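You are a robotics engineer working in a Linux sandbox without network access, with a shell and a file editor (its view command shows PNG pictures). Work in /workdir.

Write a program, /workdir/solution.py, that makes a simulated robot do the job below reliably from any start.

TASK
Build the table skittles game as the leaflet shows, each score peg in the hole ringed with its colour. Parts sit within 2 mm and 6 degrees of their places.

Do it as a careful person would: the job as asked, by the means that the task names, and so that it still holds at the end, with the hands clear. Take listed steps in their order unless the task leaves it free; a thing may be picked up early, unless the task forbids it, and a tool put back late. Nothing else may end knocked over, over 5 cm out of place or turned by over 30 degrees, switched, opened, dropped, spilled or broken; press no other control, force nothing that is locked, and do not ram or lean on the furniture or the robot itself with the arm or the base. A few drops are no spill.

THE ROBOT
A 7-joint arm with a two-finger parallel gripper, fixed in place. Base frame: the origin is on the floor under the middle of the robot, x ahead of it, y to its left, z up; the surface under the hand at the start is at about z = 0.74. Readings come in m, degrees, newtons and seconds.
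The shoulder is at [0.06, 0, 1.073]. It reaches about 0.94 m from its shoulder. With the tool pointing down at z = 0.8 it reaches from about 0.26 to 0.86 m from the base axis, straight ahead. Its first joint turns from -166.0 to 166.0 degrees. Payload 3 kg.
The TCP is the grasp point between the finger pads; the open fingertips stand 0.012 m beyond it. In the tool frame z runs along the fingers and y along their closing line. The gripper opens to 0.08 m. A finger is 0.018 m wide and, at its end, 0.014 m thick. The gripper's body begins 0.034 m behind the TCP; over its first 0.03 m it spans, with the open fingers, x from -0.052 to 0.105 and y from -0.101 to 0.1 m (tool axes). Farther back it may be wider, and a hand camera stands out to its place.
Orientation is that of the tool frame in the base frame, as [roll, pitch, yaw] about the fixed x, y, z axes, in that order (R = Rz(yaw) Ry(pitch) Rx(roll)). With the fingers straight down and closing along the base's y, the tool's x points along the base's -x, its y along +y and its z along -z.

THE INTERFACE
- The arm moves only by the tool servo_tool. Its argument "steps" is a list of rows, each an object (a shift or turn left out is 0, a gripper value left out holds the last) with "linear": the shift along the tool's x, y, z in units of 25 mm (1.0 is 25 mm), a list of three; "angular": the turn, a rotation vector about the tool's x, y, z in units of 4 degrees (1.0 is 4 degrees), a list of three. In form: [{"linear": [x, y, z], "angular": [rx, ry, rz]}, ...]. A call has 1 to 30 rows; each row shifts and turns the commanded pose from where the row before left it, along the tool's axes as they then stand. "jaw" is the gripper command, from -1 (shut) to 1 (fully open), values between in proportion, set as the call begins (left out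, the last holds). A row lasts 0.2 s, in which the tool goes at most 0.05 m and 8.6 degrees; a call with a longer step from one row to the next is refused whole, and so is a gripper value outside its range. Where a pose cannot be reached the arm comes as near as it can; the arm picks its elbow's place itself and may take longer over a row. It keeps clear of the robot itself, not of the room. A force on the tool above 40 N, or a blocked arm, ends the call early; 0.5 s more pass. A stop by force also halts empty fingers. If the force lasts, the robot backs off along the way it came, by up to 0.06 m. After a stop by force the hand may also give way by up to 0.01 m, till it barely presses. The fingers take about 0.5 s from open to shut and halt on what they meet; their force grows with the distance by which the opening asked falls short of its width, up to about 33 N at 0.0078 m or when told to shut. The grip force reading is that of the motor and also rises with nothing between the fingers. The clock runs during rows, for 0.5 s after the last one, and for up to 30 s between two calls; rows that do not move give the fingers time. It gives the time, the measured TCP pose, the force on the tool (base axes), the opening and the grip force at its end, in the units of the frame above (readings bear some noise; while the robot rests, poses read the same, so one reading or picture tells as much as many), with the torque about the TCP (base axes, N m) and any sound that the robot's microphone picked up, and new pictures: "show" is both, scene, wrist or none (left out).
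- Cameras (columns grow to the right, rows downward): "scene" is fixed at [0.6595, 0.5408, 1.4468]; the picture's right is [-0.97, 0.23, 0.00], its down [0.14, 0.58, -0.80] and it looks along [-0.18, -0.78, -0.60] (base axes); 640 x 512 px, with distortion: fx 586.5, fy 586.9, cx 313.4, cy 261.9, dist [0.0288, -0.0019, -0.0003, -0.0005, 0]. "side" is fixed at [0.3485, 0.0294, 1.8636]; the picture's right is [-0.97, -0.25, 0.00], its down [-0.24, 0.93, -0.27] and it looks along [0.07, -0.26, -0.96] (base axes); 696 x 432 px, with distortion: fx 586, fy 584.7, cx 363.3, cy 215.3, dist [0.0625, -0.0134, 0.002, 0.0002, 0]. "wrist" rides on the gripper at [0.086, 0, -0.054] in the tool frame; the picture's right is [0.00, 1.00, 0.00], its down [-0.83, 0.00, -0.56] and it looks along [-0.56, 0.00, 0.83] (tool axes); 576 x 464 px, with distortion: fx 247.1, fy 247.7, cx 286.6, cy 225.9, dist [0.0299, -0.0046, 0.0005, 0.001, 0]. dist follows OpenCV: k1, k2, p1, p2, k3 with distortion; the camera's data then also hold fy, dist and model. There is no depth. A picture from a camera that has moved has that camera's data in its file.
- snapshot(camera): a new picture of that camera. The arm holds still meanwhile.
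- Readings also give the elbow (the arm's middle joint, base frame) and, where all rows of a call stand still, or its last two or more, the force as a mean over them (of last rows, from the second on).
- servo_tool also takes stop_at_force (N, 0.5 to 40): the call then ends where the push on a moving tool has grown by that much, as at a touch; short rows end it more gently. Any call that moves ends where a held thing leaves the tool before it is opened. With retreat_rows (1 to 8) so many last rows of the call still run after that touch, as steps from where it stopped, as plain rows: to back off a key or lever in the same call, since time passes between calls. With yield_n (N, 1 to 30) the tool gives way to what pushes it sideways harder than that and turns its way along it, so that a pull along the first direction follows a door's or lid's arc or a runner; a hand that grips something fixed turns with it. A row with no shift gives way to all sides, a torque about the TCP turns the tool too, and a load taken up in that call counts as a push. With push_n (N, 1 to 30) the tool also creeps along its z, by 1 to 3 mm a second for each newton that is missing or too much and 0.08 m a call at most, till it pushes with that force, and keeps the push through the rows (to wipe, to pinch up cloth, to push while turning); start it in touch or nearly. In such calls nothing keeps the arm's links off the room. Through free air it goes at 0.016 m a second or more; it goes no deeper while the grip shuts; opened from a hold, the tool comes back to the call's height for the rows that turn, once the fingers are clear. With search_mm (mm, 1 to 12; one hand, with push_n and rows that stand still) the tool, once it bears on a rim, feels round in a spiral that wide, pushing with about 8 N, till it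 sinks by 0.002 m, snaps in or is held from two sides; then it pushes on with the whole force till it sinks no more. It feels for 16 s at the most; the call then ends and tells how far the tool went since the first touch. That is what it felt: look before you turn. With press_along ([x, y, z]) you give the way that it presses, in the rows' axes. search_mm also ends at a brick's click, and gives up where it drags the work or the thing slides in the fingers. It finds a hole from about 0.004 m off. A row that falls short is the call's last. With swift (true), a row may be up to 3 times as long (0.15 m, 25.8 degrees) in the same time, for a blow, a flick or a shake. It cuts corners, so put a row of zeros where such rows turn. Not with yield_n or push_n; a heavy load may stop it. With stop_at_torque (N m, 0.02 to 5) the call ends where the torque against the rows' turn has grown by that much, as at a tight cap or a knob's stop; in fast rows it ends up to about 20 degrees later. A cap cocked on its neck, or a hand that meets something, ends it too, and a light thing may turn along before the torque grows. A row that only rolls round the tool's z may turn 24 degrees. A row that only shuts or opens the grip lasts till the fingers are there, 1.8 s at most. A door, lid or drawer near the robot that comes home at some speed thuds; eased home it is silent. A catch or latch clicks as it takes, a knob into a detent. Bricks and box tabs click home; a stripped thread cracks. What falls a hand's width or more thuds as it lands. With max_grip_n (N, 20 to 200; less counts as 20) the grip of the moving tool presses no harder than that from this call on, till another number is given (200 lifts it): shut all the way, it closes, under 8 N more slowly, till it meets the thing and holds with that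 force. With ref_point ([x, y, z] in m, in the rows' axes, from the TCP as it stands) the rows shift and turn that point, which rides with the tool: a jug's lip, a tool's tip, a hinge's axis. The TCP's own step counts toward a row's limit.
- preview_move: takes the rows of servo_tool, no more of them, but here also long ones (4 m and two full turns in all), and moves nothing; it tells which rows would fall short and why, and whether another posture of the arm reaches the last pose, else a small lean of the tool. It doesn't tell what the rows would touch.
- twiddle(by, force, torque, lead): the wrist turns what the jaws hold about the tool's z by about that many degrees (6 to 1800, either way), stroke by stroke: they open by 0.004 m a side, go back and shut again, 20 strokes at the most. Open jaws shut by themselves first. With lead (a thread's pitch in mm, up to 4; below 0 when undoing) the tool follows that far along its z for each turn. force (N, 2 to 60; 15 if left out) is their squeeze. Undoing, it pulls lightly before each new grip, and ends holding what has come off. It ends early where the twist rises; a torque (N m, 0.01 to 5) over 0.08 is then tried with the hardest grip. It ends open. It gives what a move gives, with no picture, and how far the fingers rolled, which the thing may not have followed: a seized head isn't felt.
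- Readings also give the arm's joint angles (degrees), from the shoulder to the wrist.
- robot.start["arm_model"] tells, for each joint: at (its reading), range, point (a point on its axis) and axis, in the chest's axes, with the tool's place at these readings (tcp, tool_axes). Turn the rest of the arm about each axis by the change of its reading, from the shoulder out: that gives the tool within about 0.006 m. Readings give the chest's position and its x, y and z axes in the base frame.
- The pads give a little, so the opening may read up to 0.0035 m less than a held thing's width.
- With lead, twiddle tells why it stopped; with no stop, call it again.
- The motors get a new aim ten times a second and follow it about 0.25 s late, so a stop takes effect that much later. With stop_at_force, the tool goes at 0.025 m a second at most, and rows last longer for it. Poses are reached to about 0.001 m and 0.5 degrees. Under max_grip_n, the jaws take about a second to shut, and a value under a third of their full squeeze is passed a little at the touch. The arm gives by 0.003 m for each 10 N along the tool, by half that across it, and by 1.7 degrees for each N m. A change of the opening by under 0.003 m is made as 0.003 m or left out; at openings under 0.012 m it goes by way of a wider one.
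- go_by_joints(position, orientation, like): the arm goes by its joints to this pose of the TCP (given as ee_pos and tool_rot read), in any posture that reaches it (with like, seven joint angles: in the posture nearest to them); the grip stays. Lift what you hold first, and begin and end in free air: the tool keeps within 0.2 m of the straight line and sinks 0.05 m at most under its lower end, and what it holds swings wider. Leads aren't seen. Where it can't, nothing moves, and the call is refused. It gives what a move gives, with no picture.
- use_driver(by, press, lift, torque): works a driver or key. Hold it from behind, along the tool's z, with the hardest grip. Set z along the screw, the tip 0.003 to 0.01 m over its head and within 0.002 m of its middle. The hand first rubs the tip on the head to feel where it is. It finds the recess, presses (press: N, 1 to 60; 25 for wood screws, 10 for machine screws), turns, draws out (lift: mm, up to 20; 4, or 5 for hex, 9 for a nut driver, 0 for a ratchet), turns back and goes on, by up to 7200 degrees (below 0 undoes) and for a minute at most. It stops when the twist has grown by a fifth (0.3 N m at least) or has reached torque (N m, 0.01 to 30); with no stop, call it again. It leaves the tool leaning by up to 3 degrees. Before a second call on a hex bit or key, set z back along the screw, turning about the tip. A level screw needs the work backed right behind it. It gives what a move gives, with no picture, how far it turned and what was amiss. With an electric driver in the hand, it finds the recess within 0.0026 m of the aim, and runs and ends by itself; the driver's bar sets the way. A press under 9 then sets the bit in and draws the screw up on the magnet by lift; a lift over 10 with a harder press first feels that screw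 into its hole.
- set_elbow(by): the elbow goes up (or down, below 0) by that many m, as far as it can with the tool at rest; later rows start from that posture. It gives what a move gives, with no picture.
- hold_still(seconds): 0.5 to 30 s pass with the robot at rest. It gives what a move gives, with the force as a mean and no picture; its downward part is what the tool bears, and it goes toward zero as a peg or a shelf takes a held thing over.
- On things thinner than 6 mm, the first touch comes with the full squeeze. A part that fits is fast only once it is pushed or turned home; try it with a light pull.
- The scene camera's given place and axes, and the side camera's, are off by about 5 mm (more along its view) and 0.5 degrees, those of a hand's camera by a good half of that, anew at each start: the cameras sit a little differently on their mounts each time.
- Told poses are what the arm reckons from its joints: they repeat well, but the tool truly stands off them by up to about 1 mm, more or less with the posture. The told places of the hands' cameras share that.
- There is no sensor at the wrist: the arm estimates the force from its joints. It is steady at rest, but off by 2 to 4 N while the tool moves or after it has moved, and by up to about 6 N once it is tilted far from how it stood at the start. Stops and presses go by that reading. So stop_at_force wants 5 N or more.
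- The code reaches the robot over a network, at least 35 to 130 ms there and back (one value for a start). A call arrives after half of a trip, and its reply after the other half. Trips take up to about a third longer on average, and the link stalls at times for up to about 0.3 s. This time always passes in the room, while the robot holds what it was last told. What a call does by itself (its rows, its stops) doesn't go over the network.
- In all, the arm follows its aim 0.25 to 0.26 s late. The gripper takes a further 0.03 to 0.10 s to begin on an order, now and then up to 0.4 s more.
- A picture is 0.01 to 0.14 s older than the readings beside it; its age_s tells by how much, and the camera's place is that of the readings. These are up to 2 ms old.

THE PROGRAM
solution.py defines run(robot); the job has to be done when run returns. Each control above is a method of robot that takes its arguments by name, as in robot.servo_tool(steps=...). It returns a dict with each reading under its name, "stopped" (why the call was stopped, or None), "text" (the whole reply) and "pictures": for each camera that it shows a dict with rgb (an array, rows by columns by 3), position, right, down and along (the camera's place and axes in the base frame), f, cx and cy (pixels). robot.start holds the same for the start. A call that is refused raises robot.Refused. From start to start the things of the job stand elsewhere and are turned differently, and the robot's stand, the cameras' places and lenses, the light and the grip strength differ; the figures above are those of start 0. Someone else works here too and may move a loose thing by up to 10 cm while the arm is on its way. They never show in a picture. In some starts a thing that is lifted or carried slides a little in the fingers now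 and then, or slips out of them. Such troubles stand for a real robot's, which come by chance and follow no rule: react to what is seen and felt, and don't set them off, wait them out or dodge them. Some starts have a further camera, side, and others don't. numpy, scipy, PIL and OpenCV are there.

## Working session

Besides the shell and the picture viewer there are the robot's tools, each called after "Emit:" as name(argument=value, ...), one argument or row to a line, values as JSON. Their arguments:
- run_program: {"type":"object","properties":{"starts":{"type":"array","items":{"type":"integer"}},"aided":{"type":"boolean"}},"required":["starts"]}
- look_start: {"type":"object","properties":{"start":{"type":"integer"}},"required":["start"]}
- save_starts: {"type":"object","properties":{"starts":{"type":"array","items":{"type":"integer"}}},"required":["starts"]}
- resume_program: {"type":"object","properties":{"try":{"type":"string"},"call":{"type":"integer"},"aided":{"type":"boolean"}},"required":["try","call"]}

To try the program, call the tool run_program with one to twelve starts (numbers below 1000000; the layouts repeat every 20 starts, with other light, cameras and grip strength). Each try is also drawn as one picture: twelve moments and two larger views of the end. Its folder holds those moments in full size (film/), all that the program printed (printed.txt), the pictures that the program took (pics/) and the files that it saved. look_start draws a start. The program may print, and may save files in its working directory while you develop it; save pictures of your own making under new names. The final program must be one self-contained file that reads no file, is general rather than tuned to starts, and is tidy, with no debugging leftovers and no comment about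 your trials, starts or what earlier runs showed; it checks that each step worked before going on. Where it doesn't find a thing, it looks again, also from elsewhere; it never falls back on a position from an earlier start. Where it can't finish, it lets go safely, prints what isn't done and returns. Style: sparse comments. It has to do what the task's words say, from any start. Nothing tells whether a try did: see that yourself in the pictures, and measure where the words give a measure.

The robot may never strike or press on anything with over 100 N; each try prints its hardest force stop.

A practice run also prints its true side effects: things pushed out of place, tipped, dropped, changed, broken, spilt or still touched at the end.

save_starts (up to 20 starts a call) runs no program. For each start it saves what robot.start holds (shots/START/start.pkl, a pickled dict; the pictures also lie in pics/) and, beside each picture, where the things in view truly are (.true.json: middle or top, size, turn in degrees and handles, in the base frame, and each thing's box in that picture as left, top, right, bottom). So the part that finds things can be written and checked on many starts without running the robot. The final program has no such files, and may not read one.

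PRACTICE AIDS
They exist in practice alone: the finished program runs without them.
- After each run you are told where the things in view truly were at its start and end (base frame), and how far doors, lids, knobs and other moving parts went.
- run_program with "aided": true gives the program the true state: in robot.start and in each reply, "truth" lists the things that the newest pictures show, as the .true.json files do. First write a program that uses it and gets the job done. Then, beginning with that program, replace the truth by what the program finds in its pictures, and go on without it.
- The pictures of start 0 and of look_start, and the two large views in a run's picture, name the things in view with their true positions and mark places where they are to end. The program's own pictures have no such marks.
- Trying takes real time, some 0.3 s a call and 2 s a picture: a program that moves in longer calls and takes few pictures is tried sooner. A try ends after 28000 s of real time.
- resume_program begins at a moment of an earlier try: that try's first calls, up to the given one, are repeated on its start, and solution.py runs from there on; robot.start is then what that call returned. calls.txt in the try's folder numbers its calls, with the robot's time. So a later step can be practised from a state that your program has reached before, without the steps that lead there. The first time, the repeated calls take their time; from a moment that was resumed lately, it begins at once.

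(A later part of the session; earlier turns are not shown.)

Emit:
run_program(
  starts=[72,73,74,75,76,77,78,79,86,82,81,80],
)

```text
start 72: the program ran to its end; ended at 1586 s after 713 calls; force stops 0; side effects: none; picture: runs/037_start72/film.png
truly, at the start (base frame, m): skittle table middle [0.414, -0.272, 0.758], turned -135.0 degrees; corner post middle [0.759, -0.058, 0.773], turned 173.0 degrees; corner post middle [0.723, -0.082, 0.773], turned -142.0 degrees; corner post middle [0.62, -0.084, 0.773], turned -94.0 degrees; corner post middle [0.69, -0.221, 0.751], turned 36.0 degrees; long rail middle [0.499, 0.025, 0.766], turned -135.0 degrees; short rail middle [0.707, -0.003, 0.763], turned 42.0 degrees; long rail middle [0.528, -0.005, 0.766], turned -135.0 degrees; short rail middle [0.588, -0.064, 0.766], turned -135.0 degrees; small skittle middle [0.066, -0.536, 0.771], turned -57.0 degrees; small skittle middle [0.224, -0.351, 0.78], turned -135.0 degrees; small skittle middle [0.165, -0.665, 0.749], turned 144.0 degrees; small skittle middle [0.1, -0.656, 0.749], turned -74.0 degrees; king skittle middle [0.254, -0.374, 0.786], turned 55.0 degrees; small skittle middle [0.08, -0.416, 0.78], turned 34.0 degrees; small skittle middle [0.067, -0.375, 0.78], turned 67.0 degrees
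truly, at the end (base frame, m): skittle table middle [0.414, -0.272, 0.758], turned -135.0 degrees; corner post middle [0.396, -0.404, 0.781], turned 45.0 degrees; corner post middle [0.545, -0.255, 0.781], turned 135.0 degrees; corner post middle [0.432, -0.141, 0.781], turned -135.0 degrees; corner post middle [0.283, -0.29, 0.781], turned -45.0 degrees; long rail middle [0.357, -0.216, 0.781], turned -135.0 degrees; short rail middle [0.489, -0.199, 0.781], turned -45.0 degrees; long rail middle [0.471, -0.33, 0.781], turned -135.0 degrees; short rail middle [0.34, -0.347, 0.781], turned 135.0 degrees; small skittle middle [0.434, -0.252, 0.795], turned -33.0 degrees; small skittle middle [0.358, -0.252, 0.795], turned -162.0 degrees; small skittle middle [0.358, -0.328, 0.795], turned 149.0 degrees; small skittle middle [0.396, -0.328, 0.795], turned -176.0 degrees; king skittle middle [0.397, -0.29, 0.801], turned -149.0 degrees; small skittle middle [0.435, -0.29, 0.795], turned 127.0 degrees; small skittle middle [0.435, -0.328, 0.795], turned -117.0 degrees
  14.  -1. 134.   0.  32. -39.]
18 1482s red peg [190.  59.  39.] p0 L0 aim(0.2 q0.81) t[ 0.1  0.4 -0.6] w10.8 h(0.2 -0.0 0.5 q0.90/0.90) b(-0.2 -0.6 -0.0|1.00 103) b(-0.1 0.1 0.0|0.89 27) 0.6 0.4 0.3  end[0.2 0.1 9.6] F-2 SEARCH[ 0.2  0.  -3.9] b(-0.0 0.3 -0.1|1.00 55) re(0.2 q0.62 m0.79)
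19 1535s top [242. 112.  35.] p0 L0 aim(0.4 q0.56) t[-0.2  0.  -0. ] w9.2 h(0.0 0.0 -0.0 q0.73/0.72) b(0.1 -0.1 -0.1|0.98 105) b(-0.1 0.2 0.0|0.96 73) 0.3 0.5 0.5 0.6 0.2  end[ 0.2 -0.1 -0.6] F-1 b(0.2 0.1 0.0|0.99 89) to(0.7 q0.60 m0.75)
   audit b(0.0 0.0 0.0|0.99 294) lo(0.6 q0.63 m0.79) lo(1.0 q0.65 m0.85) sh(0.6 q0.58 m0.86) sh(0.7 q0.70 m0.81) po(0.6 q0.49 m0.75) po(0.4 q0.60 m0.74) po(0.7 q0.61 m0.80) po(0.5 q0.60 m0.73) ki(0.4 q0.85 m0.98) sk(0.6 q0.55 m0.89) sk(0.9 q0.47 m0.84) sk(0.3 q0.48 m0.84) sk(0.6 q0.36 m0.83) sk(0.5 q0.41 m0.85) sk(0.4 q0.45 m0.84) sk(0.7 q0.42 m0.78) sk(0.9 q0.41 m0.84) bl(0.7 q0.53 m0.75) re(1.1 q0.49 m0.77) to(0.4 q0.60 m0.82)


The game is built.
------------------------------------------------------------------------------------------------------------------------------------------------------------------------------------------------------------------------------------------------------------------------------------------------------------------------------------------------------------------------------------------------------------------------------------------------------------------------------------------------------------------------------------------------------------------------------------------------------------------------------------------------------------------------------------------------------------------------------------------------------------------------------------------------------------------------------------------------------------------------------------------------------------------------------------------------------------------------------------------------------------------------------------------------------------------------------------------------------------------------------------------------------------------------------------------------------------------------------------------------------------------------------------------------------------------------------------------------------------------------------------------------------------------------------------------------------------------------------------------------------------------------------------------------------------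 time 1586.3 []

start 73: the program ran to its end; ended at 1351 s after 668 calls; force stops 0; side effects: none; picture: runs/037_start73/film.png
truly, at the start (base frame, m): skittle table middle [0.378, 0.378, 0.758], turned -45.0 degrees; corner post middle [0.119, 0.658, 0.773], turned -129.0 degrees; corner post middle [0.183, 0.593, 0.773], turned -39.0 degrees; corner post middle [0.253, 0.568, 0.773], turned -100.0 degrees; corner post middle [0.275, 0.658, 0.773], turned 32.0 degrees; long rail middle [0.081, 0.463, 0.766], turned -45.0 degrees; short rail middle [0.141, 0.523, 0.766], turned -45.0 degrees; long rail middle [0.111, 0.493, 0.766], turned -45.0 degrees; short rail middle [0.142, 0.747, 0.754], turned 34.0 degrees; small skittle middle [0.577, 0.202, 0.78], turned -161.0 degrees; small skittle middle [0.565, 0.326, 0.78], turned 8.0 degrees; small skittle middle [0.753, 0.113, 0.771], turned 46.0 degrees; small skittle middle [0.634, 0.312, 0.771], turned 65.0 degrees; king skittle middle [0.486, 0.248, 0.786], turned 86.0 degrees; small skittle middle [0.586, 0.089, 0.78], turned 123.0 degrees; small skittle middle [0.679, 0.091, 0.771], turned -77.0 degrees
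truly, at the end (base frame, m): skittle table middle [0.378, 0.379, 0.758], turned -45.0 degrees; corner post middle [0.247, 0.396, 0.781], turned -44.0 degrees; corner post middle [0.359, 0.51, 0.781], turned -135.0 degrees; corner post middle [0.509, 0.362, 0.781], turned 135.0 degrees; corner post middle [0.396, 0.248, 0.781], turned 45.0 degrees; long rail middle [0.321, 0.322, 0.781], turned -45.0 degrees; short rail middle [0.303, 0.453, 0.781], turned -135.0 degrees; long rail middle [0.434, 0.436, 0.781], turned -45.0 degrees; short rail middle [0.453, 0.305, 0.781], turned -134.0 degrees; small skittle middle [0.395, 0.399, 0.795], turned -69.0 degrees; small skittle middle [0.357, 0.399, 0.795], turned 9.0 degrees; small skittle middle [0.396, 0.323, 0.795], turned 86.0 degrees; small skittle middle [0.357, 0.361, 0.795], turned 121.0 degrees; king skittle middle [0.395, 0.362, 0.801], turned 8.0 degrees; small skittle middle [0.433, 0.362, 0.795], turned 74.0 degrees; small skittle middle [0.433, 0.4, 0.795], turned -135.0 degrees
0.1 -0.3] F3 b(-0.1 0.2 0.0|0.99 68) bl(1.3 q0.71 m0.89)
18 1265s red peg [190.  59.  39.] p0 L0 aim(0.4 q0.82) t[-0.3 -0.2 -0. ] w10.7 h(0.1 0.1 0.1 q0.81/0.91) b(0.0 0.1 0.0|1.00 106) b(0.2 0.1 0.0|0.93 89) 0.6 0.5 0.2  end[ 0.2  0.1 -0.2] F3 b(-0.3 -0.2 0.0|0.97 96) re(1.7 q0.57 m0.77)
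19 1299s top [419. -67.  26.] p0 L0 aim(0.5 q0.75) t[-0.  -0.1 -0.2] w9.2 h(0.3 0.1 0.1 q0.80/0.80) b(0.2 0.2 -0.1|1.00 101) b(-0.5 -0.2 0.0|0.84 77) 1.0 0.7 0.9 0.7 0.2  end[ 0.3  0.6 -0.6] F3 b(0.4 -0.0 0.0|0.99 95) to(0.6 q0.65 m0.77)
   audit b(-0.2 0.0 -0.1|1.00 294) lo(0.7 q0.68 m0.84) sh(1.2 q0.74 m0.86) sh(1.4 q0.55 m0.85) po(0.4 q0.57 m0.78) po(0.3 q0.56 m0.81) po(0.6 q0.60 m0.75) ki(0.6 q0.81 m0.95) sk(0.9 q0.71 m0.90) sk(0.8 q0.55 m0.86) sk(0.8 q0.55 m0.87) sk(0.6 q0.69 m0.87) sk(0.6 q0.66 m0.88) sk(0.4 q0.69 m0.91) sk(0.8 q0.66 m0.88) sk(0.7 q0.52 m0.83) bl(0.9 q0.56 m0.75) re(0.3 q0.56 m0.84) to(0.7 q0.62 m0.81) po(0.6 q0.58 m0.70) lo(0.4 q0.70 m0.89)


The game is built.
------------------------------------------------------------------------------------------------------------------------------------------------------------------------------------------------------------------------------------------------------------------------------------------------------------------------------------------------------------------------------------------------------------------------------------------------------------------------------------------------------------------------------------------------------------------------------------------------------------------------------------------------------------------------------------------------------------------------------------------------------------------------------------------------------------------------------------------------------------------------------------------------------------------------------------------------------------------------------------------------------------------------------------------------------------------------------------------------------------------------------------------------------------------------------------------------------------------------------------------------------------------------------------------------------------------------------------------------------------------------------------------------------------------------------------------------------------------------------------------------------------------------------------------------------------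 time 1350.5 []

start 74: the program ran to its end; ended at 2561 s after 819 calls; force stops 0; side effects: none; picture: runs/037_start74/film.png
truly, at the start (base frame, m): skittle table middle [0.378, 0.449, 0.758], turned -45.0 degrees; corner post middle [0.057, 0.684, 0.773], turned -166.0 degrees; corner post middle [0.066, 0.766, 0.764], turned -106.0 degrees; corner post middle [0.26, 0.675, 0.773], turned 121.0 degrees; corner post middle [0.282, 0.799, 0.751], turned -31.0 degrees; long rail middle [0.081, 0.534, 0.766], turned -45.0 degrees; short rail middle [0.186, 0.721, 0.763], turned -88.0 degrees; long rail middle [0.111, 0.564, 0.766], turned -45.0 degrees; short rail middle [0.171, 0.623, 0.766], turned -45.0 degrees; small skittle middle [0.541, 0.011, 0.771], turned 120.0 degrees; small skittle middle [0.62, 0.448, 0.749], turned 131.0 degrees; small skittle middle [0.667, 0.19, 0.78], turned -58.0 degrees; small skittle middle [0.674, 0.116, 0.771], turned -113.0 degrees; king skittle middle [0.595, 0.363, 0.786], turned 145.0 degrees; small skittle middle [0.583, 0.104, 0.78], turned -119.0 degrees; small skittle middle [0.701, 0.167, 0.771], turned -3.0 degrees
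truly, at the end (base frame, m): skittle table middle [0.378, 0.449, 0.758], turned -45.0 degrees; corner post middle [0.248, 0.467, 0.781], turned -45.0 degrees; corner post middle [0.361, 0.58, 0.781], turned -135.0 degrees; corner post middle [0.51, 0.431, 0.781], turned 135.0 degrees; corner post middle [0.282, 0.799, 0.751], turned -31.0 degrees; long rail middle [0.081, 0.534, 0.766], turned -45.0 degrees; short rail middle [0.186, 0.721, 0.763], turned -88.0 degrees; long rail middle [0.111, 0.564, 0.766], turned -45.0 degrees; short rail middle [0.171, 0.623, 0.766], turned -45.0 degrees; small skittle middle [0.396, 0.394, 0.795], turned 179.0 degrees; small skittle middle [0.62, 0.448, 0.749], turned 131.0 degrees; small skittle middle [0.358, 0.432, 0.795], turned -141.0 degrees; small skittle middle [0.358, 0.393, 0.795], turned 123.0 degrees; king skittle middle [0.396, 0.431, 0.801], turned 98.0 degrees; small skittle middle [0.434, 0.469, 0.795], turned -84.0 degrees; small skittle middle [0.396, 0.469, 0.795], turned 164.0 degrees
0.3 0.  0.4] w11.1 h(0.4 0.1 0.6 q0.89/0.86) b(-0.2 0.0 0.1|0.99 126) b(-0.0 -0.0 -0.0|0.99 79) 0.6 0.4 0.8 0.8 0.6 0.7 0.6 0.8  end[0.1 0.6 0.3] F-2 b(0.1 -0.1 -0.1|0.95 83) re(1.1 q0.68 m0.87)
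19 2515s top [342. 110.  35.] p0 L0 aim(0.2 q0.60) t[ 0.1 -0.   0. ] w9.3 h(0.2 0.1 0.0 q0.81/0.81) b(-0.1 0.2 -0.0|1.00 119) b(0.1 -0.0 0.0|1.00 91) 0.2  end[ 0.  -0.2 -0.1] F0 b(-0.1 -0.0 -0.0|1.00 88) to(0.7 q0.62 m0.66)
   shifted skittle [170.13 167.89   9.29] [170.8  170.13   9.29] 3.1294959011613717 0.38950393221371093
   audit b(0.1 0.0 0.0|0.99 452) po(0.3 q0.55 m0.77) po(0.4 q0.56 m0.81) po(0.5 q0.58 m0.81) ki(0.3 q0.81 m0.98) sk(0.6 q0.32 m0.78) sk(1.0 q0.24 m0.68) sk(0.8 q0.31 m0.77) sk(0.6 q0.28 m0.80) sk(1.1 q0.27 m0.76) sk(0.9 q0.25 m0.80) sk(0.5 q0.23 m0.79) bl(0.6 q0.56 m0.78) re(0.3 q0.47 m0.83) to(0.7 q0.70 m0.79)


Not in place: post, long rail, long rail, short rail, short rail, skittle.
------------------------------------------------------------------------------------------------------------------------------------------------------------------------------------------------------------------------------------------------------------------------------------------------------------------------------------------------------------------------------------------------------------------------------------------------------------------------------------------------------------------------------------------------------------------------------------------------------------------------------------------------------------------------------------------------------------------------------------------------------------------------------------------------------------------------------------------------------------------------------------------------------------------------------------------------------------------------------------------------------------------------------------------------------------------------------------------------------------------------------------------------------------------------------------------------------------------------------------------------------------------------------------------------------------------------------------------------------------------------------------------------------------------------------------------------------------------------------------------------------------------------------------------------------------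 time 2560.9 ['post', 'long rail', 'long rail', 'short rail', 'short rail', 'skittle']

start 75: the program ran to its end; ended at 1572 s after 746 calls; force stops 0; side effects: none; picture: runs/037_start75/film.png
truly, at the start (base frame, m): skittle table middle [0.535, 0.2, 0.758], turned -90.0 degrees; corner post middle [0.508, 0.541, 0.773], turned -173.0 degrees; corner post middle [0.654, 0.639, 0.751], turned 174.0 degrees; corner post middle [0.388, 0.633, 0.751], turned -175.0 degrees; corner post middle [0.657, 0.486, 0.773], turned -108.0 degrees; long rail middle [0.385, 0.47, 0.766], turned -90.0 degrees; short rail middle [0.543, 0.456, 0.763], turned -87.0 degrees; long rail middle [0.427, 0.47, 0.766], turned -90.0 degrees; short rail middle [0.359, 0.494, 0.763], turned 95.0 degrees; small skittle middle [0.462, -0.099, 0.78], turned 60.0 degrees; small skittle middle [0.49, -0.014, 0.78], turned -48.0 degrees; small skittle middle [0.566, -0.024, 0.78], turned 122.0 degrees; small skittle middle [0.527, -0.182, 0.78], turned 145.0 degrees; king skittle middle [0.655, 0.024, 0.786], turned -145.0 degrees; small skittle middle [0.356, -0.02, 0.78], turned 77.0 degrees; small skittle middle [0.341, -0.166, 0.771], turned -75.0 degrees
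truly, at the end (base frame, m): skittle table middle [0.535, 0.2, 0.758], turned -90.0 degrees; corner post middle [0.615, 0.305, 0.781], turned -180.0 degrees; corner post middle [0.455, 0.095, 0.781], turned 0.0 degrees; corner post middle [0.455, 0.305, 0.781], turned -90.0 degrees; corner post middle [0.615, 0.095, 0.781], turned 90.0 degrees; long rail middle [0.455, 0.2, 0.781], turned -90.0 degrees; short rail middle [0.535, 0.096, 0.781], turned 0.0 degrees; long rail middle [0.616, 0.201, 0.781], turned -90.0 degrees; short rail middle [0.536, 0.305, 0.781], turned 0.0 degrees; small skittle middle [0.481, 0.175, 0.795], turned -35.0 degrees; small skittle middle [0.562, 0.202, 0.795], turned 4.0 degrees; small skittle middle [0.508, 0.202, 0.795], turned -6.0 degrees; small skittle middle [0.535, 0.228, 0.795], turned 59.0 degrees; king skittle middle [0.535, 0.175, 0.801], turned -8.0 degrees; small skittle middle [0.562, 0.148, 0.795], turned -15.0 degrees; small skittle middle [0.589, 0.175, 0.795], turned -101.0 degrees
end[ 0.4 -0.  -0.7] F-4 b(-0.2 -0.2 0.1|0.98 52) re(0.9 q0.43 m0.86)
18 1492s red peg [-67.   1.  42.] p0 L0 aim(3.0 q0.61) t[-0.  -0.2  0.1] w11.0 h(-0.0 -0.1 0.3 q0.81/0.87) b(0.8 -1.0 -0.1|1.00 99) b(-0.0 0.2 -0.0|0.94 25) 0.3 0.1  end[ 0.   0.2 -0.2] F3 b(-0.0 0.2 0.1|0.96 55) re(0.3 q0.41 m0.60)
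19 1527s top [315.  -4.  35.] p0 L0 aim(0.3 q0.64) t[ 0.2 -0.4  0.3] w9.0 h(0.3 0.1 0.1 q0.74/0.71) b(0.2 -0.1 -0.0|0.99 102) b(-0.1 -0.4 -0.0|0.99 100) 0.2  end[ 0.   0.4 -0.2] F-2 b(0.3 -0.1 -0.1|1.00 88) to(0.5 q0.71 m0.83)
   audit b(-0.3 0.3 0.1|0.98 299) lo(1.1 q0.72 m0.87) lo(1.0 q0.66 m0.89) sh(1.6 q0.70 m0.89) sh(0.6 q0.72 m0.85) po(0.5 q0.57 m0.80) po(0.9 q0.63 m0.77) po(1.0 q0.58 m0.75) po(0.9 q0.59 m0.75) ki(0.5 q0.89 m0.99) sk(0.3 q0.62 m0.88) sk(0.4 q0.44 m0.79) sk(0.4 q0.48 m0.86) sk(0.5 q0.48 m0.84) sk(0.6 q0.49 m0.89) sk(0.9 q0.44 m0.83) sk(0.3 q0.54 m0.84) sk(0.5 q0.43 m0.75) bl(0.7 q0.46 m0.75) to(0.3 q0.64 m0.77) re(0.8 q0.49 m0.75)


The game is built.
------------------------------------------------------------------------------------------------------------------------------------------------------------------------------------------------------------------------------------------------------------------------------------------------------------------------------------------------------------------------------------------------------------------------------------------------------------------------------------------------------------------------------------------------------------------------------------------------------------------------------------------------------------------------------------------------------------------------------------------------------------------------------------------------------------------------------------------------------------------------------------------------------------------------------------------------------------------------------------------------------------------------------------------------------------------------------------------------------------------------------------------------------------------------------------------------------------------------------------------------------------------------------------------------------------------------------------------------------------------------------------------------------------------------------------------------------------------------------------------------------------------------------------------------------------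 time 1571.9 []

start 76: the program ran to its end; ended at 1270 s after 577 calls; force stops 0; side effects: none; picture: runs/037_start76/film.png
truly, at the start (base frame, m): skittle table middle [0.587, 0.382, 0.758], turned -46.0 degrees; corner post middle [0.372, 0.622, 0.773], turned -38.0 degrees; corner post middle [0.208, 0.514, 0.773], turned -150.0 degrees; corner post middle [0.416, 0.606, 0.773], turned -120.0 degrees; corner post middle [0.432, 0.722, 0.773], turned 119.0 degrees; long rail middle [0.292, 0.473, 0.766], turned -46.0 degrees; short rail middle [0.353, 0.532, 0.766], turned -46.0 degrees; long rail middle [0.323, 0.502, 0.766], turned -46.0 degrees; short rail middle [0.294, 0.682, 0.75], turned 70.0 degrees; small skittle middle [0.77, 0.004, 0.78], turned 145.0 degrees; small skittle middle [0.54, 0.173, 0.78], turned 110.0 degrees; small skittle middle [0.703, 0.086, 0.78], turned 69.0 degrees; small skittle middle [0.841, 0.11, 0.78], turned 176.0 degrees; king skittle middle [0.723, 0.258, 0.786], turned 81.0 degrees; small skittle middle [0.822, 0.262, 0.78], turned -90.0 degrees; small skittle middle [0.722, -0.023, 0.78], turned 101.0 degrees
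truly, at the end (base frame, m): skittle table middle [0.586, 0.384, 0.758], turned -47.0 degrees; corner post middle [0.573, 0.515, 0.781], turned -137.0 degrees; corner post middle [0.456, 0.406, 0.781], turned -47.0 degrees; corner post middle [0.716, 0.362, 0.781], turned 133.0 degrees; corner post middle [0.599, 0.252, 0.781], turned 43.0 degrees; long rail middle [0.528, 0.329, 0.781], turned 133.0 degrees; short rail middle [0.515, 0.46, 0.781], turned -137.0 degrees; long rail middle [0.644, 0.439, 0.781], turned -47.0 degrees; short rail middle [0.658, 0.308, 0.781], turned -137.0 degrees; small skittle middle [0.566, 0.405, 0.795], turned 75.0 degrees; small skittle middle [0.641, 0.365, 0.795], turned 13.0 degrees; small skittle middle [0.564, 0.328, 0.795], turned 76.0 degrees; small skittle middle [0.604, 0.403, 0.795], turned 14.0 degrees; king skittle middle [0.603, 0.365, 0.801], turned 65.0 degrees; small skittle middle [0.64, 0.326, 0.795], turned 59.0 degrees; small skittle middle [0.565, 0.367, 0.795], turned 20.0 degrees
6  0.4] F2 b(0.3 0.3 0.0|0.95 79) bl(0.9 q0.62 m0.67)
18 1175s red peg [190.  59.  39.] p0 L0 aim(0.3 q0.76) t[-0.  -0.3 -0.3] w10.8 h(0.1 0.1 0.1 q0.83/0.93) b(0.1 0.1 0.1|1.00 100) b(-0.2 -0.3 0.2|0.87 87) 0.5 0.6 0.7 0.4  end[ 0.6  0.4 -0.2] F2 b(-0.3 0.4 -0.0|0.99 85) re(0.9 q0.66 m0.76)
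19 1215s top [303. 131.  26.] p25 L25 aim(0.8 q0.61) t[0.3 0.2 0.5] w9.4 h(-0.2 -0.2 0.0 q0.82/0.54) b(0.1 -0.3 -0.1|1.00 105) b(0.2 -0.2 0.1|0.86 102) 0.8 0.5 0.7 0.4  end[ 0.4 -0.2 -0. ] F1 b(-0.1 0.1 0.0|1.00 88) to(0.5 q0.67 m0.82)
   audit b(0.1 0.3 -0.1|1.00 290) lo(0.6 q0.66 m0.84) lo(0.6 q0.70 m0.85) sh(1.2 q0.59 m0.81) po(0.7 q0.58 m0.76) po(0.9 q0.57 m0.75) po(0.8 q0.58 m0.78) po(0.4 q0.60 m0.77) ki(0.7 q0.82 m0.97) sk(0.5 q0.62 m0.90) sk(0.5 q0.66 m0.88) sk(0.8 q0.56 m0.82) sk(0.6 q0.59 m0.87) sk(0.4 q0.46 m0.79) sk(0.7 q0.51 m0.84) sk(0.8 q0.46 m0.77) sk(0.7 q0.54 m0.84) bl(0.7 q0.59 m0.77) re(0.5 q0.45 m0.74) to(0.7 q0.68 m0.81) sh(1.1 q0.68 m0.82)


The game is built.
------------------------------------------------------------------------------------------------------------------------------------------------------------------------------------------------------------------------------------------------------------------------------------------------------------------------------------------------------------------------------------------------------------------------------------------------------------------------------------------------------------------------------------------------------------------------------------------------------------------------------------------------------------------------------------------------------------------------------------------------------------------------------------------------------------------------------------------------------------------------------------------------------------------------------------------------------------------------------------------------------------------------------------------------------------------------------------------------------------------------------------------------------------------------------------------------------------------------------------------------------------------------------------------------------------------------------------------------------------------------------------------------------------------------------------------------------------------------------------------------------------------------------------------------------------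 time 1269.5 []

start 77: the program ran to its end; ended at 1241 s after 614 calls; force stops 0; side effects: none; picture: runs/037_start77/film.png
truly, at the start (base frame, m): skittle table middle [0.308, 0.449, 0.758], turned -45.0 degrees; corner post middle [-0.057, 0.703, 0.751], turned -144.0 degrees; corner post middle [0.064, 0.828, 0.764], turned -2.0 degrees; corner post middle [0.012, 0.688, 0.773], turned 150.0 degrees; corner post middle [0.219, 0.686, 0.773], turned -158.0 degrees; long rail middle [0.011, 0.534, 0.766], turned -45.0 degrees; short rail middle [0.07, 0.593, 0.766], turned -45.0 degrees; long rail middle [0.04, 0.564, 0.766], turned -45.0 degrees; short rail middle [0.1, 0.623, 0.766], turned -45.0 degrees; small skittle middle [0.542, 0.245, 0.78], turned -135.0 degrees; small skittle middle [0.211, 0.295, 0.78], turned 90.0 degrees; small skittle middle [0.358, 0.171, 0.78], turned -4.0 degrees; small skittle middle [0.51, 0.275, 0.78], turned 85.0 degrees; king skittle middle [0.519, 0.379, 0.786], turned -113.0 degrees; small skittle middle [0.652, 0.356, 0.749], turned -46.0 degrees; small skittle middle [0.43, 0.254, 0.78], turned 174.0 degrees
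truly, at the end (base frame, m): skittle table middle [0.308, 0.449, 0.758], turned -45.0 degrees; corner post middle [0.325, 0.318, 0.781], turned 45.0 degrees; corner post middle [0.177, 0.467, 0.781], turned -45.0 degrees; corner post middle [0.29, 0.58, 0.781], turned -135.0 degrees; corner post middle [0.439, 0.432, 0.781], turned 135.0 degrees; long rail middle [0.365, 0.506, 0.781], turned -45.0 degrees; short rail middle [0.233, 0.523, 0.781], turned 45.0 degrees; long rail middle [0.251, 0.392, 0.781], turned -45.0 degrees; short rail middle [0.382, 0.375, 0.781], turned -135.0 degrees; small skittle middle [0.326, 0.469, 0.795], turned -41.0 degrees; small skittle middle [0.363, 0.431, 0.795], turned 170.0 degrees; small skittle middle [0.325, 0.393, 0.795], turned -85.0 degrees; small skittle middle [0.287, 0.432, 0.795], turned -170.0 degrees; king skittle middle [0.325, 0.431, 0.801], turned -93.0 degrees; small skittle middle [0.364, 0.393, 0.795], turned 12.0 degrees; small skittle middle [0.364, 0.47, 0.795], turned -141.0 degrees
0.79)
18 1145s red peg [190.  60.  39.] p0 L0 aim(0.1 q0.75) t[ 0.1 -0.2 -0.2] w10.7 h(-0.0 -0.1 0.1 q0.78/0.76) b(-0.1 -0.0 0.0|1.00 107) b(0.1 0.0 -0.0|0.92 25) 0.2  end[ 0.  -0.1 -0.1] F1 b(-0.0 -0.2 0.0|1.00 54) re(0.9 q0.41 m0.63)
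   inspect top [285. 103.  27.] t49.0 q0.54 moved 0.1 sure 0.00
19 1197s top [285. 103.  27.] p12 L36 aim(0.4 q0.68) t[0.1 0.  1.1] w9.0 h(-0.1 -0.2 -0.1 q0.70/0.72) b(0.2 0.2 0.0|1.00 88) b(-0.0 -0.1 -0.0|0.92 61) 0.4 0.2  end[-0.5 -0.2  0.1] F2 b(-0.2 -0.2 0.0|1.00 69) to(0.7 q0.56 m0.76)
   audit b(0.1 -0.1 -0.0|1.00 300) lo(0.5 q0.70 m0.85) lo(0.9 q0.64 m0.84) sh(1.1 q0.69 m0.83) sh(0.9 q0.67 m0.90) po(0.9 q0.63 m0.82) po(0.7 q0.58 m0.74) po(0.8 q0.61 m0.78) po(0.3 q0.63 m0.78) ki(0.6 q0.86 m0.97) sk(0.7 q0.61 m0.84) sk(0.6 q0.51 m0.82) sk(0.5 q0.52 m0.79) sk(0.8 q0.48 m0.82) sk(0.7 q0.53 m0.81) sk(0.6 q0.58 m0.84) sk(0.6 q0.65 m0.89) sk(0.7 q0.63 m0.86) bl(1.2 q0.47 m0.76) re(0.5 q0.50 m0.79) to(0.8 q0.63 m0.80)


The game is built.
------------------------------------------------------------------------------------------------------------------------------------------------------------------------------------------------------------------------------------------------------------------------------------------------------------------------------------------------------------------------------------------------------------------------------------------------------------------------------------------------------------------------------------------------------------------------------------------------------------------------------------------------------------------------------------------------------------------------------------------------------------------------------------------------------------------------------------------------------------------------------------------------------------------------------------------------------------------------------------------------------------------------------------------------------------------------------------------------------------------------------------------------------------------------------------------------------------------------------------------------------------------------------------------------------------------------------------------------------------------------------------------------------------------------------------------------------------------------------------------------------------------------------------------------------------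 time 1240.7 []

start 78: the program ran to its end; ended at 1268 s after 610 calls; force stops 0; side effects: none; picture: runs/037_start78/film.png
truly, at the start (base frame, m): skittle table middle [0.485, 0.1, 0.758], turned -90.0 degrees; corner post middle [0.3, 0.392, 0.773], turned 85.0 degrees; corner post middle [0.576, 0.424, 0.773], turned 109.0 degrees; corner post middle [0.417, 0.484, 0.773], turned -160.0 degrees; corner post middle [0.645, 0.357, 0.751], turned 21.0 degrees; long rail middle [0.514, 0.407, 0.763], turned 98.0 degrees; short rail middle [0.419, 0.37, 0.766], turned -90.0 degrees; long rail middle [0.377, 0.37, 0.766], turned -90.0 degrees; short rail middle [0.461, 0.37, 0.766], turned -90.0 degrees; small skittle middle [0.484, -0.355, 0.749], turned -163.0 degrees; small skittle middle [0.476, -0.103, 0.78], turned 100.0 degrees; small skittle middle [0.307, -0.26, 0.78], turned 156.0 degrees; small skittle middle [0.341, -0.31, 0.771], turned 146.0 degrees; king skittle middle [0.303, 0.026, 0.786], turned 1.0 degrees; small skittle middle [0.339, -0.119, 0.78], turned 142.0 degrees; small skittle middle [0.392, -0.294, 0.78], turned -148.0 degrees
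truly, at the end (base frame, m): skittle table middle [0.485, 0.1, 0.758], turned -90.0 degrees; corner post middle [0.405, 0.205, 0.781], turned -90.0 degrees; corner post middle [0.565, 0.205, 0.781], turned -180.0 degrees; corner post middle [0.565, -0.005, 0.781], turned 90.0 degrees; corner post middle [0.405, -0.005, 0.781], turned 0.0 degrees; long rail middle [0.565, 0.1, 0.781], turned 90.0 degrees; short rail middle [0.485, -0.005, 0.781], turned -180.0 degrees; long rail middle [0.405, 0.1, 0.781], turned -90.0 degrees; short rail middle [0.485, 0.205, 0.781], turned 180.0 degrees; small skittle middle [0.485, 0.021, 0.795], turned 135.0 degrees; small skittle middle [0.431, 0.075, 0.795], turned 127.0 degrees; small skittle middle [0.458, 0.049, 0.795], turned 27.0 degrees; small skittle middle [0.538, 0.075, 0.795], turned -162.0 degrees; king skittle middle [0.485, 0.076, 0.801], turned -13.0 degrees; small skittle middle [0.512, 0.048, 0.795], turned 72.0 degrees; small skittle middle [0.511, 0.102, 0.795], turned 80.0 degrees
139.   0.  30.  -2.] [-10.  11.  -1. 139.   0.  30.  -2.]
18 1184s red peg [190.  60.  39.] p0 L0 aim(0.4 q0.75) t[-0.1 -0.4 -0.8] w10.9 h(0.4 0.3 0.4 q0.85/0.85) b(0.3 -0.2 0.1|1.00 104) b(0.4 0.3 -0.0|0.88 26) 0.6 0.3 0.3  end[-0.2  0.3  0.6] F1 b(-0.3 -0.2 0.2|1.00 60) re(0.8 q0.49 m0.63)
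19 1219s top [269. 132.  26.] p0 L0 aim(0.2 q0.57) t[-0.3  0.1 -0.3] w9.4 h(-0.1 -0.1 0.0 q0.74/0.75) b(-0.2 -0.1 -0.2|0.98 106) b(0.1 -0.0 0.0|0.97 71) 0.4 0.4 0.4 0.2  end[-0.   0.2 -0.2] F3 b(-0.2 0.2 0.1|0.97 90) to(0.6 q0.67 m0.78)
   audit b(0.2 0.2 0.0|0.99 296) lo(1.2 q0.63 m0.80) lo(0.6 q0.68 m0.84) sh(1.0 q0.65 m0.89) sh(0.8 q0.65 m0.80) po(0.8 q0.61 m0.77) po(1.5 q0.54 m0.78) po(0.6 q0.60 m0.76) po(0.9 q0.61 m0.79) ki(0.7 q0.83 m0.98) sk(0.6 q0.61 m0.84) sk(0.6 q0.60 m0.82) sk(0.4 q0.54 m0.83) sk(0.4 q0.54 m0.81) sk(0.5 q0.66 m0.86) sk(0.8 q0.50 m0.80) sk(0.7 q0.58 m0.76) sk(1.2 q0.48 m0.75) bl(2.3 q0.43 m0.66) re(1.5 q0.46 m0.77) to(0.6 q0.66 m0.77)


The game is built.
------------------------------------------------------------------------------------------------------------------------------------------------------------------------------------------------------------------------------------------------------------------------------------------------------------------------------------------------------------------------------------------------------------------------------------------------------------------------------------------------------------------------------------------------------------------------------------------------------------------------------------------------------------------------------------------------------------------------------------------------------------------------------------------------------------------------------------------------------------------------------------------------------------------------------------------------------------------------------------------------------------------------------------------------------------------------------------------------------------------------------------------------------------------------------------------------------------------------------------------------------------------------------------------------------------------------------------------------------------------------------------------------------------------------------------------------------------------------------------------------------------------------------------------------------------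 time 1268.4 []

start 79: the program ran to its end; ended at 1526 s after 712 calls; force stops 0; side effects: none; picture: runs/037_start79/film.png
truly, at the start (base frame, m): skittle table middle [0.308, 0.449, 0.758], turned -45.0 degrees; corner post middle [0.139, 0.706, 0.773], turned 64.0 degrees; corner post middle [-0.034, 0.712, 0.751], turned -148.0 degrees; corner post middle [0.037, 0.812, 0.751], turned 177.0 degrees; corner post middle [0.197, 0.733, 0.773], turned -167.0 degrees; long rail middle [0.011, 0.534, 0.766], turned -45.0 degrees; short rail middle [0.07, 0.593, 0.766], turned -45.0 degrees; long rail middle [0.04, 0.564, 0.766], turned -45.0 degrees; short rail middle [0.113, 0.657, 0.763], turned -34.0 degrees; small skittle middle [0.487, 0.278, 0.78], turned -109.0 degrees; small skittle middle [0.121, 0.383, 0.78], turned -67.0 degrees; small skittle middle [0.586, 0.104, 0.771], turned 12.0 degrees; small skittle middle [0.524, 0.108, 0.78], turned 82.0 degrees; king skittle middle [0.511, 0.381, 0.786], turned -6.0 degrees; small skittle middle [0.401, 0.131, 0.78], turned -18.0 degrees; small skittle middle [0.417, 0.194, 0.78], turned 117.0 degrees
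truly, at the end (base frame, m): skittle table middle [0.308, 0.449, 0.758], turned -45.0 degrees; corner post middle [0.439, 0.431, 0.781], turned 135.0 degrees; corner post middle [0.177, 0.467, 0.781], turned -45.0 degrees; corner post middle [0.326, 0.318, 0.781], turned 45.0 degrees; corner post middle [0.29, 0.58, 0.781], turned -135.0 degrees; long rail middle [0.365, 0.506, 0.781], turned -45.0 degrees; short rail middle [0.383, 0.375, 0.781], turned -135.0 degrees; long rail middle [0.251, 0.393, 0.781], turned -45.0 degrees; short rail middle [0.234, 0.524, 0.781], turned -135.0 degrees; small skittle middle [0.287, 0.431, 0.795], turned 93.0 degrees; small skittle middle [0.363, 0.469, 0.795], turned 91.0 degrees; small skittle middle [0.287, 0.469, 0.795], turned -101.0 degrees; small skittle middle [0.325, 0.469, 0.795], turned 119.0 degrees; king skittle middle [0.325, 0.431, 0.801], turned -134.0 degrees; small skittle middle [0.325, 0.393, 0.795], turned -173.0 degrees; small skittle middle [0.287, 0.393, 0.795], turned 160.0 degrees
2 0.1 -0.0|1.00 77) bl(0.6 q0.32 m0.66)
18 1435s red peg [190.  60.  38.] p0 L0 aim(0.1 q0.84) t[-0.3  0.  -0.4] w10.9 h(0.1 0.1 0.2 q0.87/0.93) b(0.2 0.0 0.1|1.00 106) b(-0.2 -0.1 0.0|0.98 93) 0.6 0.7 0.5 0.4  end[-0.3  0.2 -0.6] F3 b(0.2 0.2 -0.0|0.98 89) re(1.2 q0.67 m0.78)
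19 1471s top [282. 133.  26.] p0 L0 aim(0.4 q0.40) t[ 0.1  0.2 -0. ] w9.1 h(0.2 0.2 0.2 q0.55/0.59) b(-0.1 -0.1 -0.0|1.00 102) b(0.2 -0.3 -0.1|0.94 69) 0.3 0.4 0.4 0.4 0.5 0.6 0.7 0.6  end[-0.1  0.1 -0.2] F2 b(-0.3 0.2 0.1|0.98 94) to(1.0 q0.50 m0.83)
   audit b(0.0 0.1 0.0|0.99 298) lo(1.1 q0.67 m0.90) lo(0.7 q0.68 m0.86) sh(1.4 q0.68 m0.90) sh(1.1 q0.67 m0.83) po(0.5 q0.64 m0.79) po(0.7 q0.59 m0.76) po(0.7 q0.60 m0.75) po(0.7 q0.57 m0.84) ki(0.4 q0.88 m0.97) sk(0.5 q0.61 m0.84) sk(0.6 q0.58 m0.88) sk(1.0 q0.65 m0.87) sk(0.5 q0.64 m0.84) sk(0.4 q0.74 m0.91) sk(0.8 q0.54 m0.84) sk(0.4 q0.71 m0.90) sk(0.6 q0.62 m0.84) bl(0.5 q0.54 m0.78) re(0.5 q0.61 m0.81) to(0.7 q0.58 m0.79)


The game is built.
------------------------------------------------------------------------------------------------------------------------------------------------------------------------------------------------------------------------------------------------------------------------------------------------------------------------------------------------------------------------------------------------------------------------------------------------------------------------------------------------------------------------------------------------------------------------------------------------------------------------------------------------------------------------------------------------------------------------------------------------------------------------------------------------------------------------------------------------------------------------------------------------------------------------------------------------------------------------------------------------------------------------------------------------------------------------------------------------------------------------------------------------------------------------------------------------------------------------------------------------------------------------------------------------------------------------------------------------------------------------------------------------------------------------------------------------------------------------------------------------------------------------------------------------------------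 time 1526.3 []

start 86: the program ran to its end; ended at 1211 s after 584 calls; force stops 0; side effects: none; picture: runs/037_start86/film.png
truly, at the start (base frame, m): skittle table middle [0.414, 0.484, 0.758], turned -45.0 degrees; corner post middle [0.236, 0.728, 0.773], turned 158.0 degrees; corner post middle [0.265, 0.77, 0.773], turned 117.0 degrees; corner post middle [0.176, 0.738, 0.773], turned -97.0 degrees; corner post middle [0.25, 0.559, 0.773], turned -146.0 degrees; long rail middle [0.117, 0.569, 0.766], turned -45.0 degrees; short rail middle [0.176, 0.629, 0.766], turned -45.0 degrees; long rail middle [0.146, 0.599, 0.766], turned -45.0 degrees; short rail middle [0.143, 0.827, 0.744], turned 29.0 degrees; small skittle middle [0.468, 0.155, 0.771], turned -123.0 degrees; small skittle middle [0.298, 0.325, 0.771], turned 81.0 degrees; small skittle middle [0.614, 0.182, 0.78], turned -67.0 degrees; small skittle middle [0.738, 0.274, 0.78], turned 1.0 degrees; king skittle middle [0.605, 0.447, 0.786], turned 8.0 degrees; small skittle middle [0.617, 0.307, 0.78], turned -73.0 degrees; small skittle middle [0.545, 0.121, 0.78], turned 73.0 degrees
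truly, at the end (base frame, m): skittle table middle [0.414, 0.484, 0.758], turned -45.0 degrees; corner post middle [0.545, 0.467, 0.781], turned 135.0 degrees; corner post middle [0.432, 0.353, 0.781], turned 45.0 degrees; corner post middle [0.396, 0.616, 0.781], turned -135.0 degrees; corner post middle [0.283, 0.503, 0.781], turned -45.0 degrees; long rail middle [0.471, 0.541, 0.781], turned -45.0 degrees; short rail middle [0.34, 0.559, 0.781], turned -135.0 degrees; long rail middle [0.357, 0.428, 0.781], turned -45.0 degrees; short rail middle [0.488, 0.41, 0.781], turned 45.0 degrees; small skittle middle [0.469, 0.467, 0.795], turned -152.0 degrees; small skittle middle [0.47, 0.429, 0.795], turned 108.0 degrees; small skittle middle [0.394, 0.467, 0.795], turned -146.0 degrees; small skittle middle [0.393, 0.429, 0.795], turned -90.0 degrees; king skittle middle [0.432, 0.467, 0.801], turned 13.0 degrees; small skittle middle [0.394, 0.504, 0.795], turned 58.0 degrees; small skittle middle [0.469, 0.504, 0.795], turned 1.0 degrees
ed peg [190.  60.  39.] p0 L0 aim(0.1 q0.82) t[-0.   0.2  0.1] w10.5 h(0.0 0.0 0.1 q0.90/0.92) b(0.2 -0.1 0.0|1.00 98) b(-0.1 -0.1 0.0|0.98 85) 0.6 0.5 0.3  end[0.4 0.6 0. ] F2 b(-0.0 0.1 0.0|0.97 80) re(0.8 q0.56 m0.64)
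   inspect top [ 425. -134.   18.] t49.0 q0.55 moved 0.3 sure 0.00
19 1161s top [ 425. -134.   18.] p0 L48 aim(0.2 q0.55) t[-1.   0.   0.2] w9.0 h(-0.1 -0.0 -0.1 q0.81/0.80) b(-0.0 -0.1 -0.0|1.00 91) b(-0.3 0.1 0.0|0.86 62) 0.6 0.5 0.4 0.4  end[ 0.1  0.3 -0.2] F0 b(-0.0 0.0 -0.1|0.96 73) to(0.8 q0.65 m0.77)
   audit b(0.3 0.0 0.0|0.98 293) lo(0.6 q0.56 m0.71) lo(0.9 q0.68 m0.82) sh(0.7 q0.71 m0.83) sh(0.8 q0.64 m0.89) po(0.8 q0.57 m0.76) po(0.7 q0.52 m0.71) po(0.3 q0.55 m0.70) po(0.7 q0.54 m0.77) ki(0.6 q0.83 m0.98) sk(0.7 q0.46 m0.78) sk(1.0 q0.42 m0.72) sk(0.6 q0.48 m0.80) sk(0.5 q0.44 m0.78) sk(1.1 q0.45 m0.72) sk(0.5 q0.47 m0.78) sk(0.6 q0.51 m0.87) sk(0.3 q0.50 m0.79) bl(2.1 q0.43 m0.66) re(0.8 q0.50 m0.74) to(0.2 q0.60 m0.77)


The game is built.
------------------------------------------------------------------------------------------------------------------------------------------------------------------------------------------------------------------------------------------------------------------------------------------------------------------------------------------------------------------------------------------------------------------------------------------------------------------------------------------------------------------------------------------------------------------------------------------------------------------------------------------------------------------------------------------------------------------------------------------------------------------------------------------------------------------------------------------------------------------------------------------------------------------------------------------------------------------------------------------------------------------------------------------------------------------------------------------------------------------------------------------------------------------------------------------------------------------------------------------------------------------------------------------------------------------------------------------------------------------------------------------------------------------------------------------------------------------------------------------------------------------------------------------------------------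 time 1211.1 []

start 82: the program ran to its end; ended at 4547 s after 2058 calls; force stops 0; side effects: none; picture: runs/037_start82/film.png
truly, at the start (base frame, m): skittle table middle [0.308, 0.449, 0.758], turned -45.0 degrees; corner post middle [0.046, 0.793, 0.764], turned 120.0 degrees; corner post middle [0.018, 0.722, 0.773], turned -70.0 degrees; corner post middle [0.203, 0.685, 0.773], turned -41.0 degrees; corner post middle [0.107, 0.39, 0.773], turned -122.0 degrees; long rail middle [0.011, 0.534, 0.766], turned -45.0 degrees; short rail middle [0.07, 0.593, 0.766], turned -45.0 degrees; long rail middle [0.04, 0.564, 0.766], turned -45.0 degrees; short rail middle [0.105, 0.728, 0.763], turned -129.0 degrees; small skittle middle [0.501, 0.02, 0.771], turned 32.0 degrees; small skittle middle [0.366, 0.232, 0.78], turned -56.0 degrees; small skittle middle [0.627, 0.159, 0.771], turned -66.0 degrees; small skittle middle [0.624, 0.221, 0.78], turned 27.0 degrees; king skittle middle [0.419, 0.326, 0.786], turned 55.0 degrees; small skittle middle [0.619, 0.306, 0.78], turned 78.0 degrees; small skittle middle [0.543, 0.163, 0.78], turned -106.0 degrees
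truly, at the end (base frame, m): skittle table middle [0.308, 0.449, 0.758], turned -45.0 degrees; corner post middle [0.439, 0.431, 0.781], turned 135.0 degrees; corner post middle [0.177, 0.467, 0.781], turned -45.0 degrees; corner post middle [0.29, 0.58, 0.781], turned -135.0 degrees; corner post middle [0.325, 0.319, 0.781], turned 45.0 degrees; long rail middle [-0.002, 0.217, 0.05], turned 40.0 degrees; short rail middle [0.07, 0.593, 0.766], turned -45.0 degrees; long rail middle [0.364, 0.506, 0.781], turned -45.0 degrees; short rail middle [0.105, 0.728, 0.763], turned -129.0 degrees; small skittle middle [0.501, 0.02, 0.771], turned 32.0 degrees; small skittle middle [0.366, 0.232, 0.78], turned -56.0 degrees; small skittle middle [0.627, 0.159, 0.771], turned -66.0 degrees; small skittle middle [0.624, 0.221, 0.78], turned 27.0 degrees; king skittle middle [0.419, 0.326, 0.786], turned 55.0 degrees; small skittle middle [0.619, 0.306, 0.78], turned 78.0 degrees; small skittle middle [0.543, 0.163, 0.78], turned -106.0 degrees
 audit b(0.1 0.3 0.0|0.99 1026) lo(1.1 q0.77 m0.91) po(0.4 q0.53 m0.75) po(0.4 q0.59 m0.77) po(0.6 q0.49 m0.73) po(0.4 q0.60 m0.79)

   lost long rail [25.95 89.59 21.76] 0.0033886307834787017 0.5366448398812836
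   found [] {'long rail': 1}
Trouble: no long rail can be taken.

   found [] {'long rail': 1}

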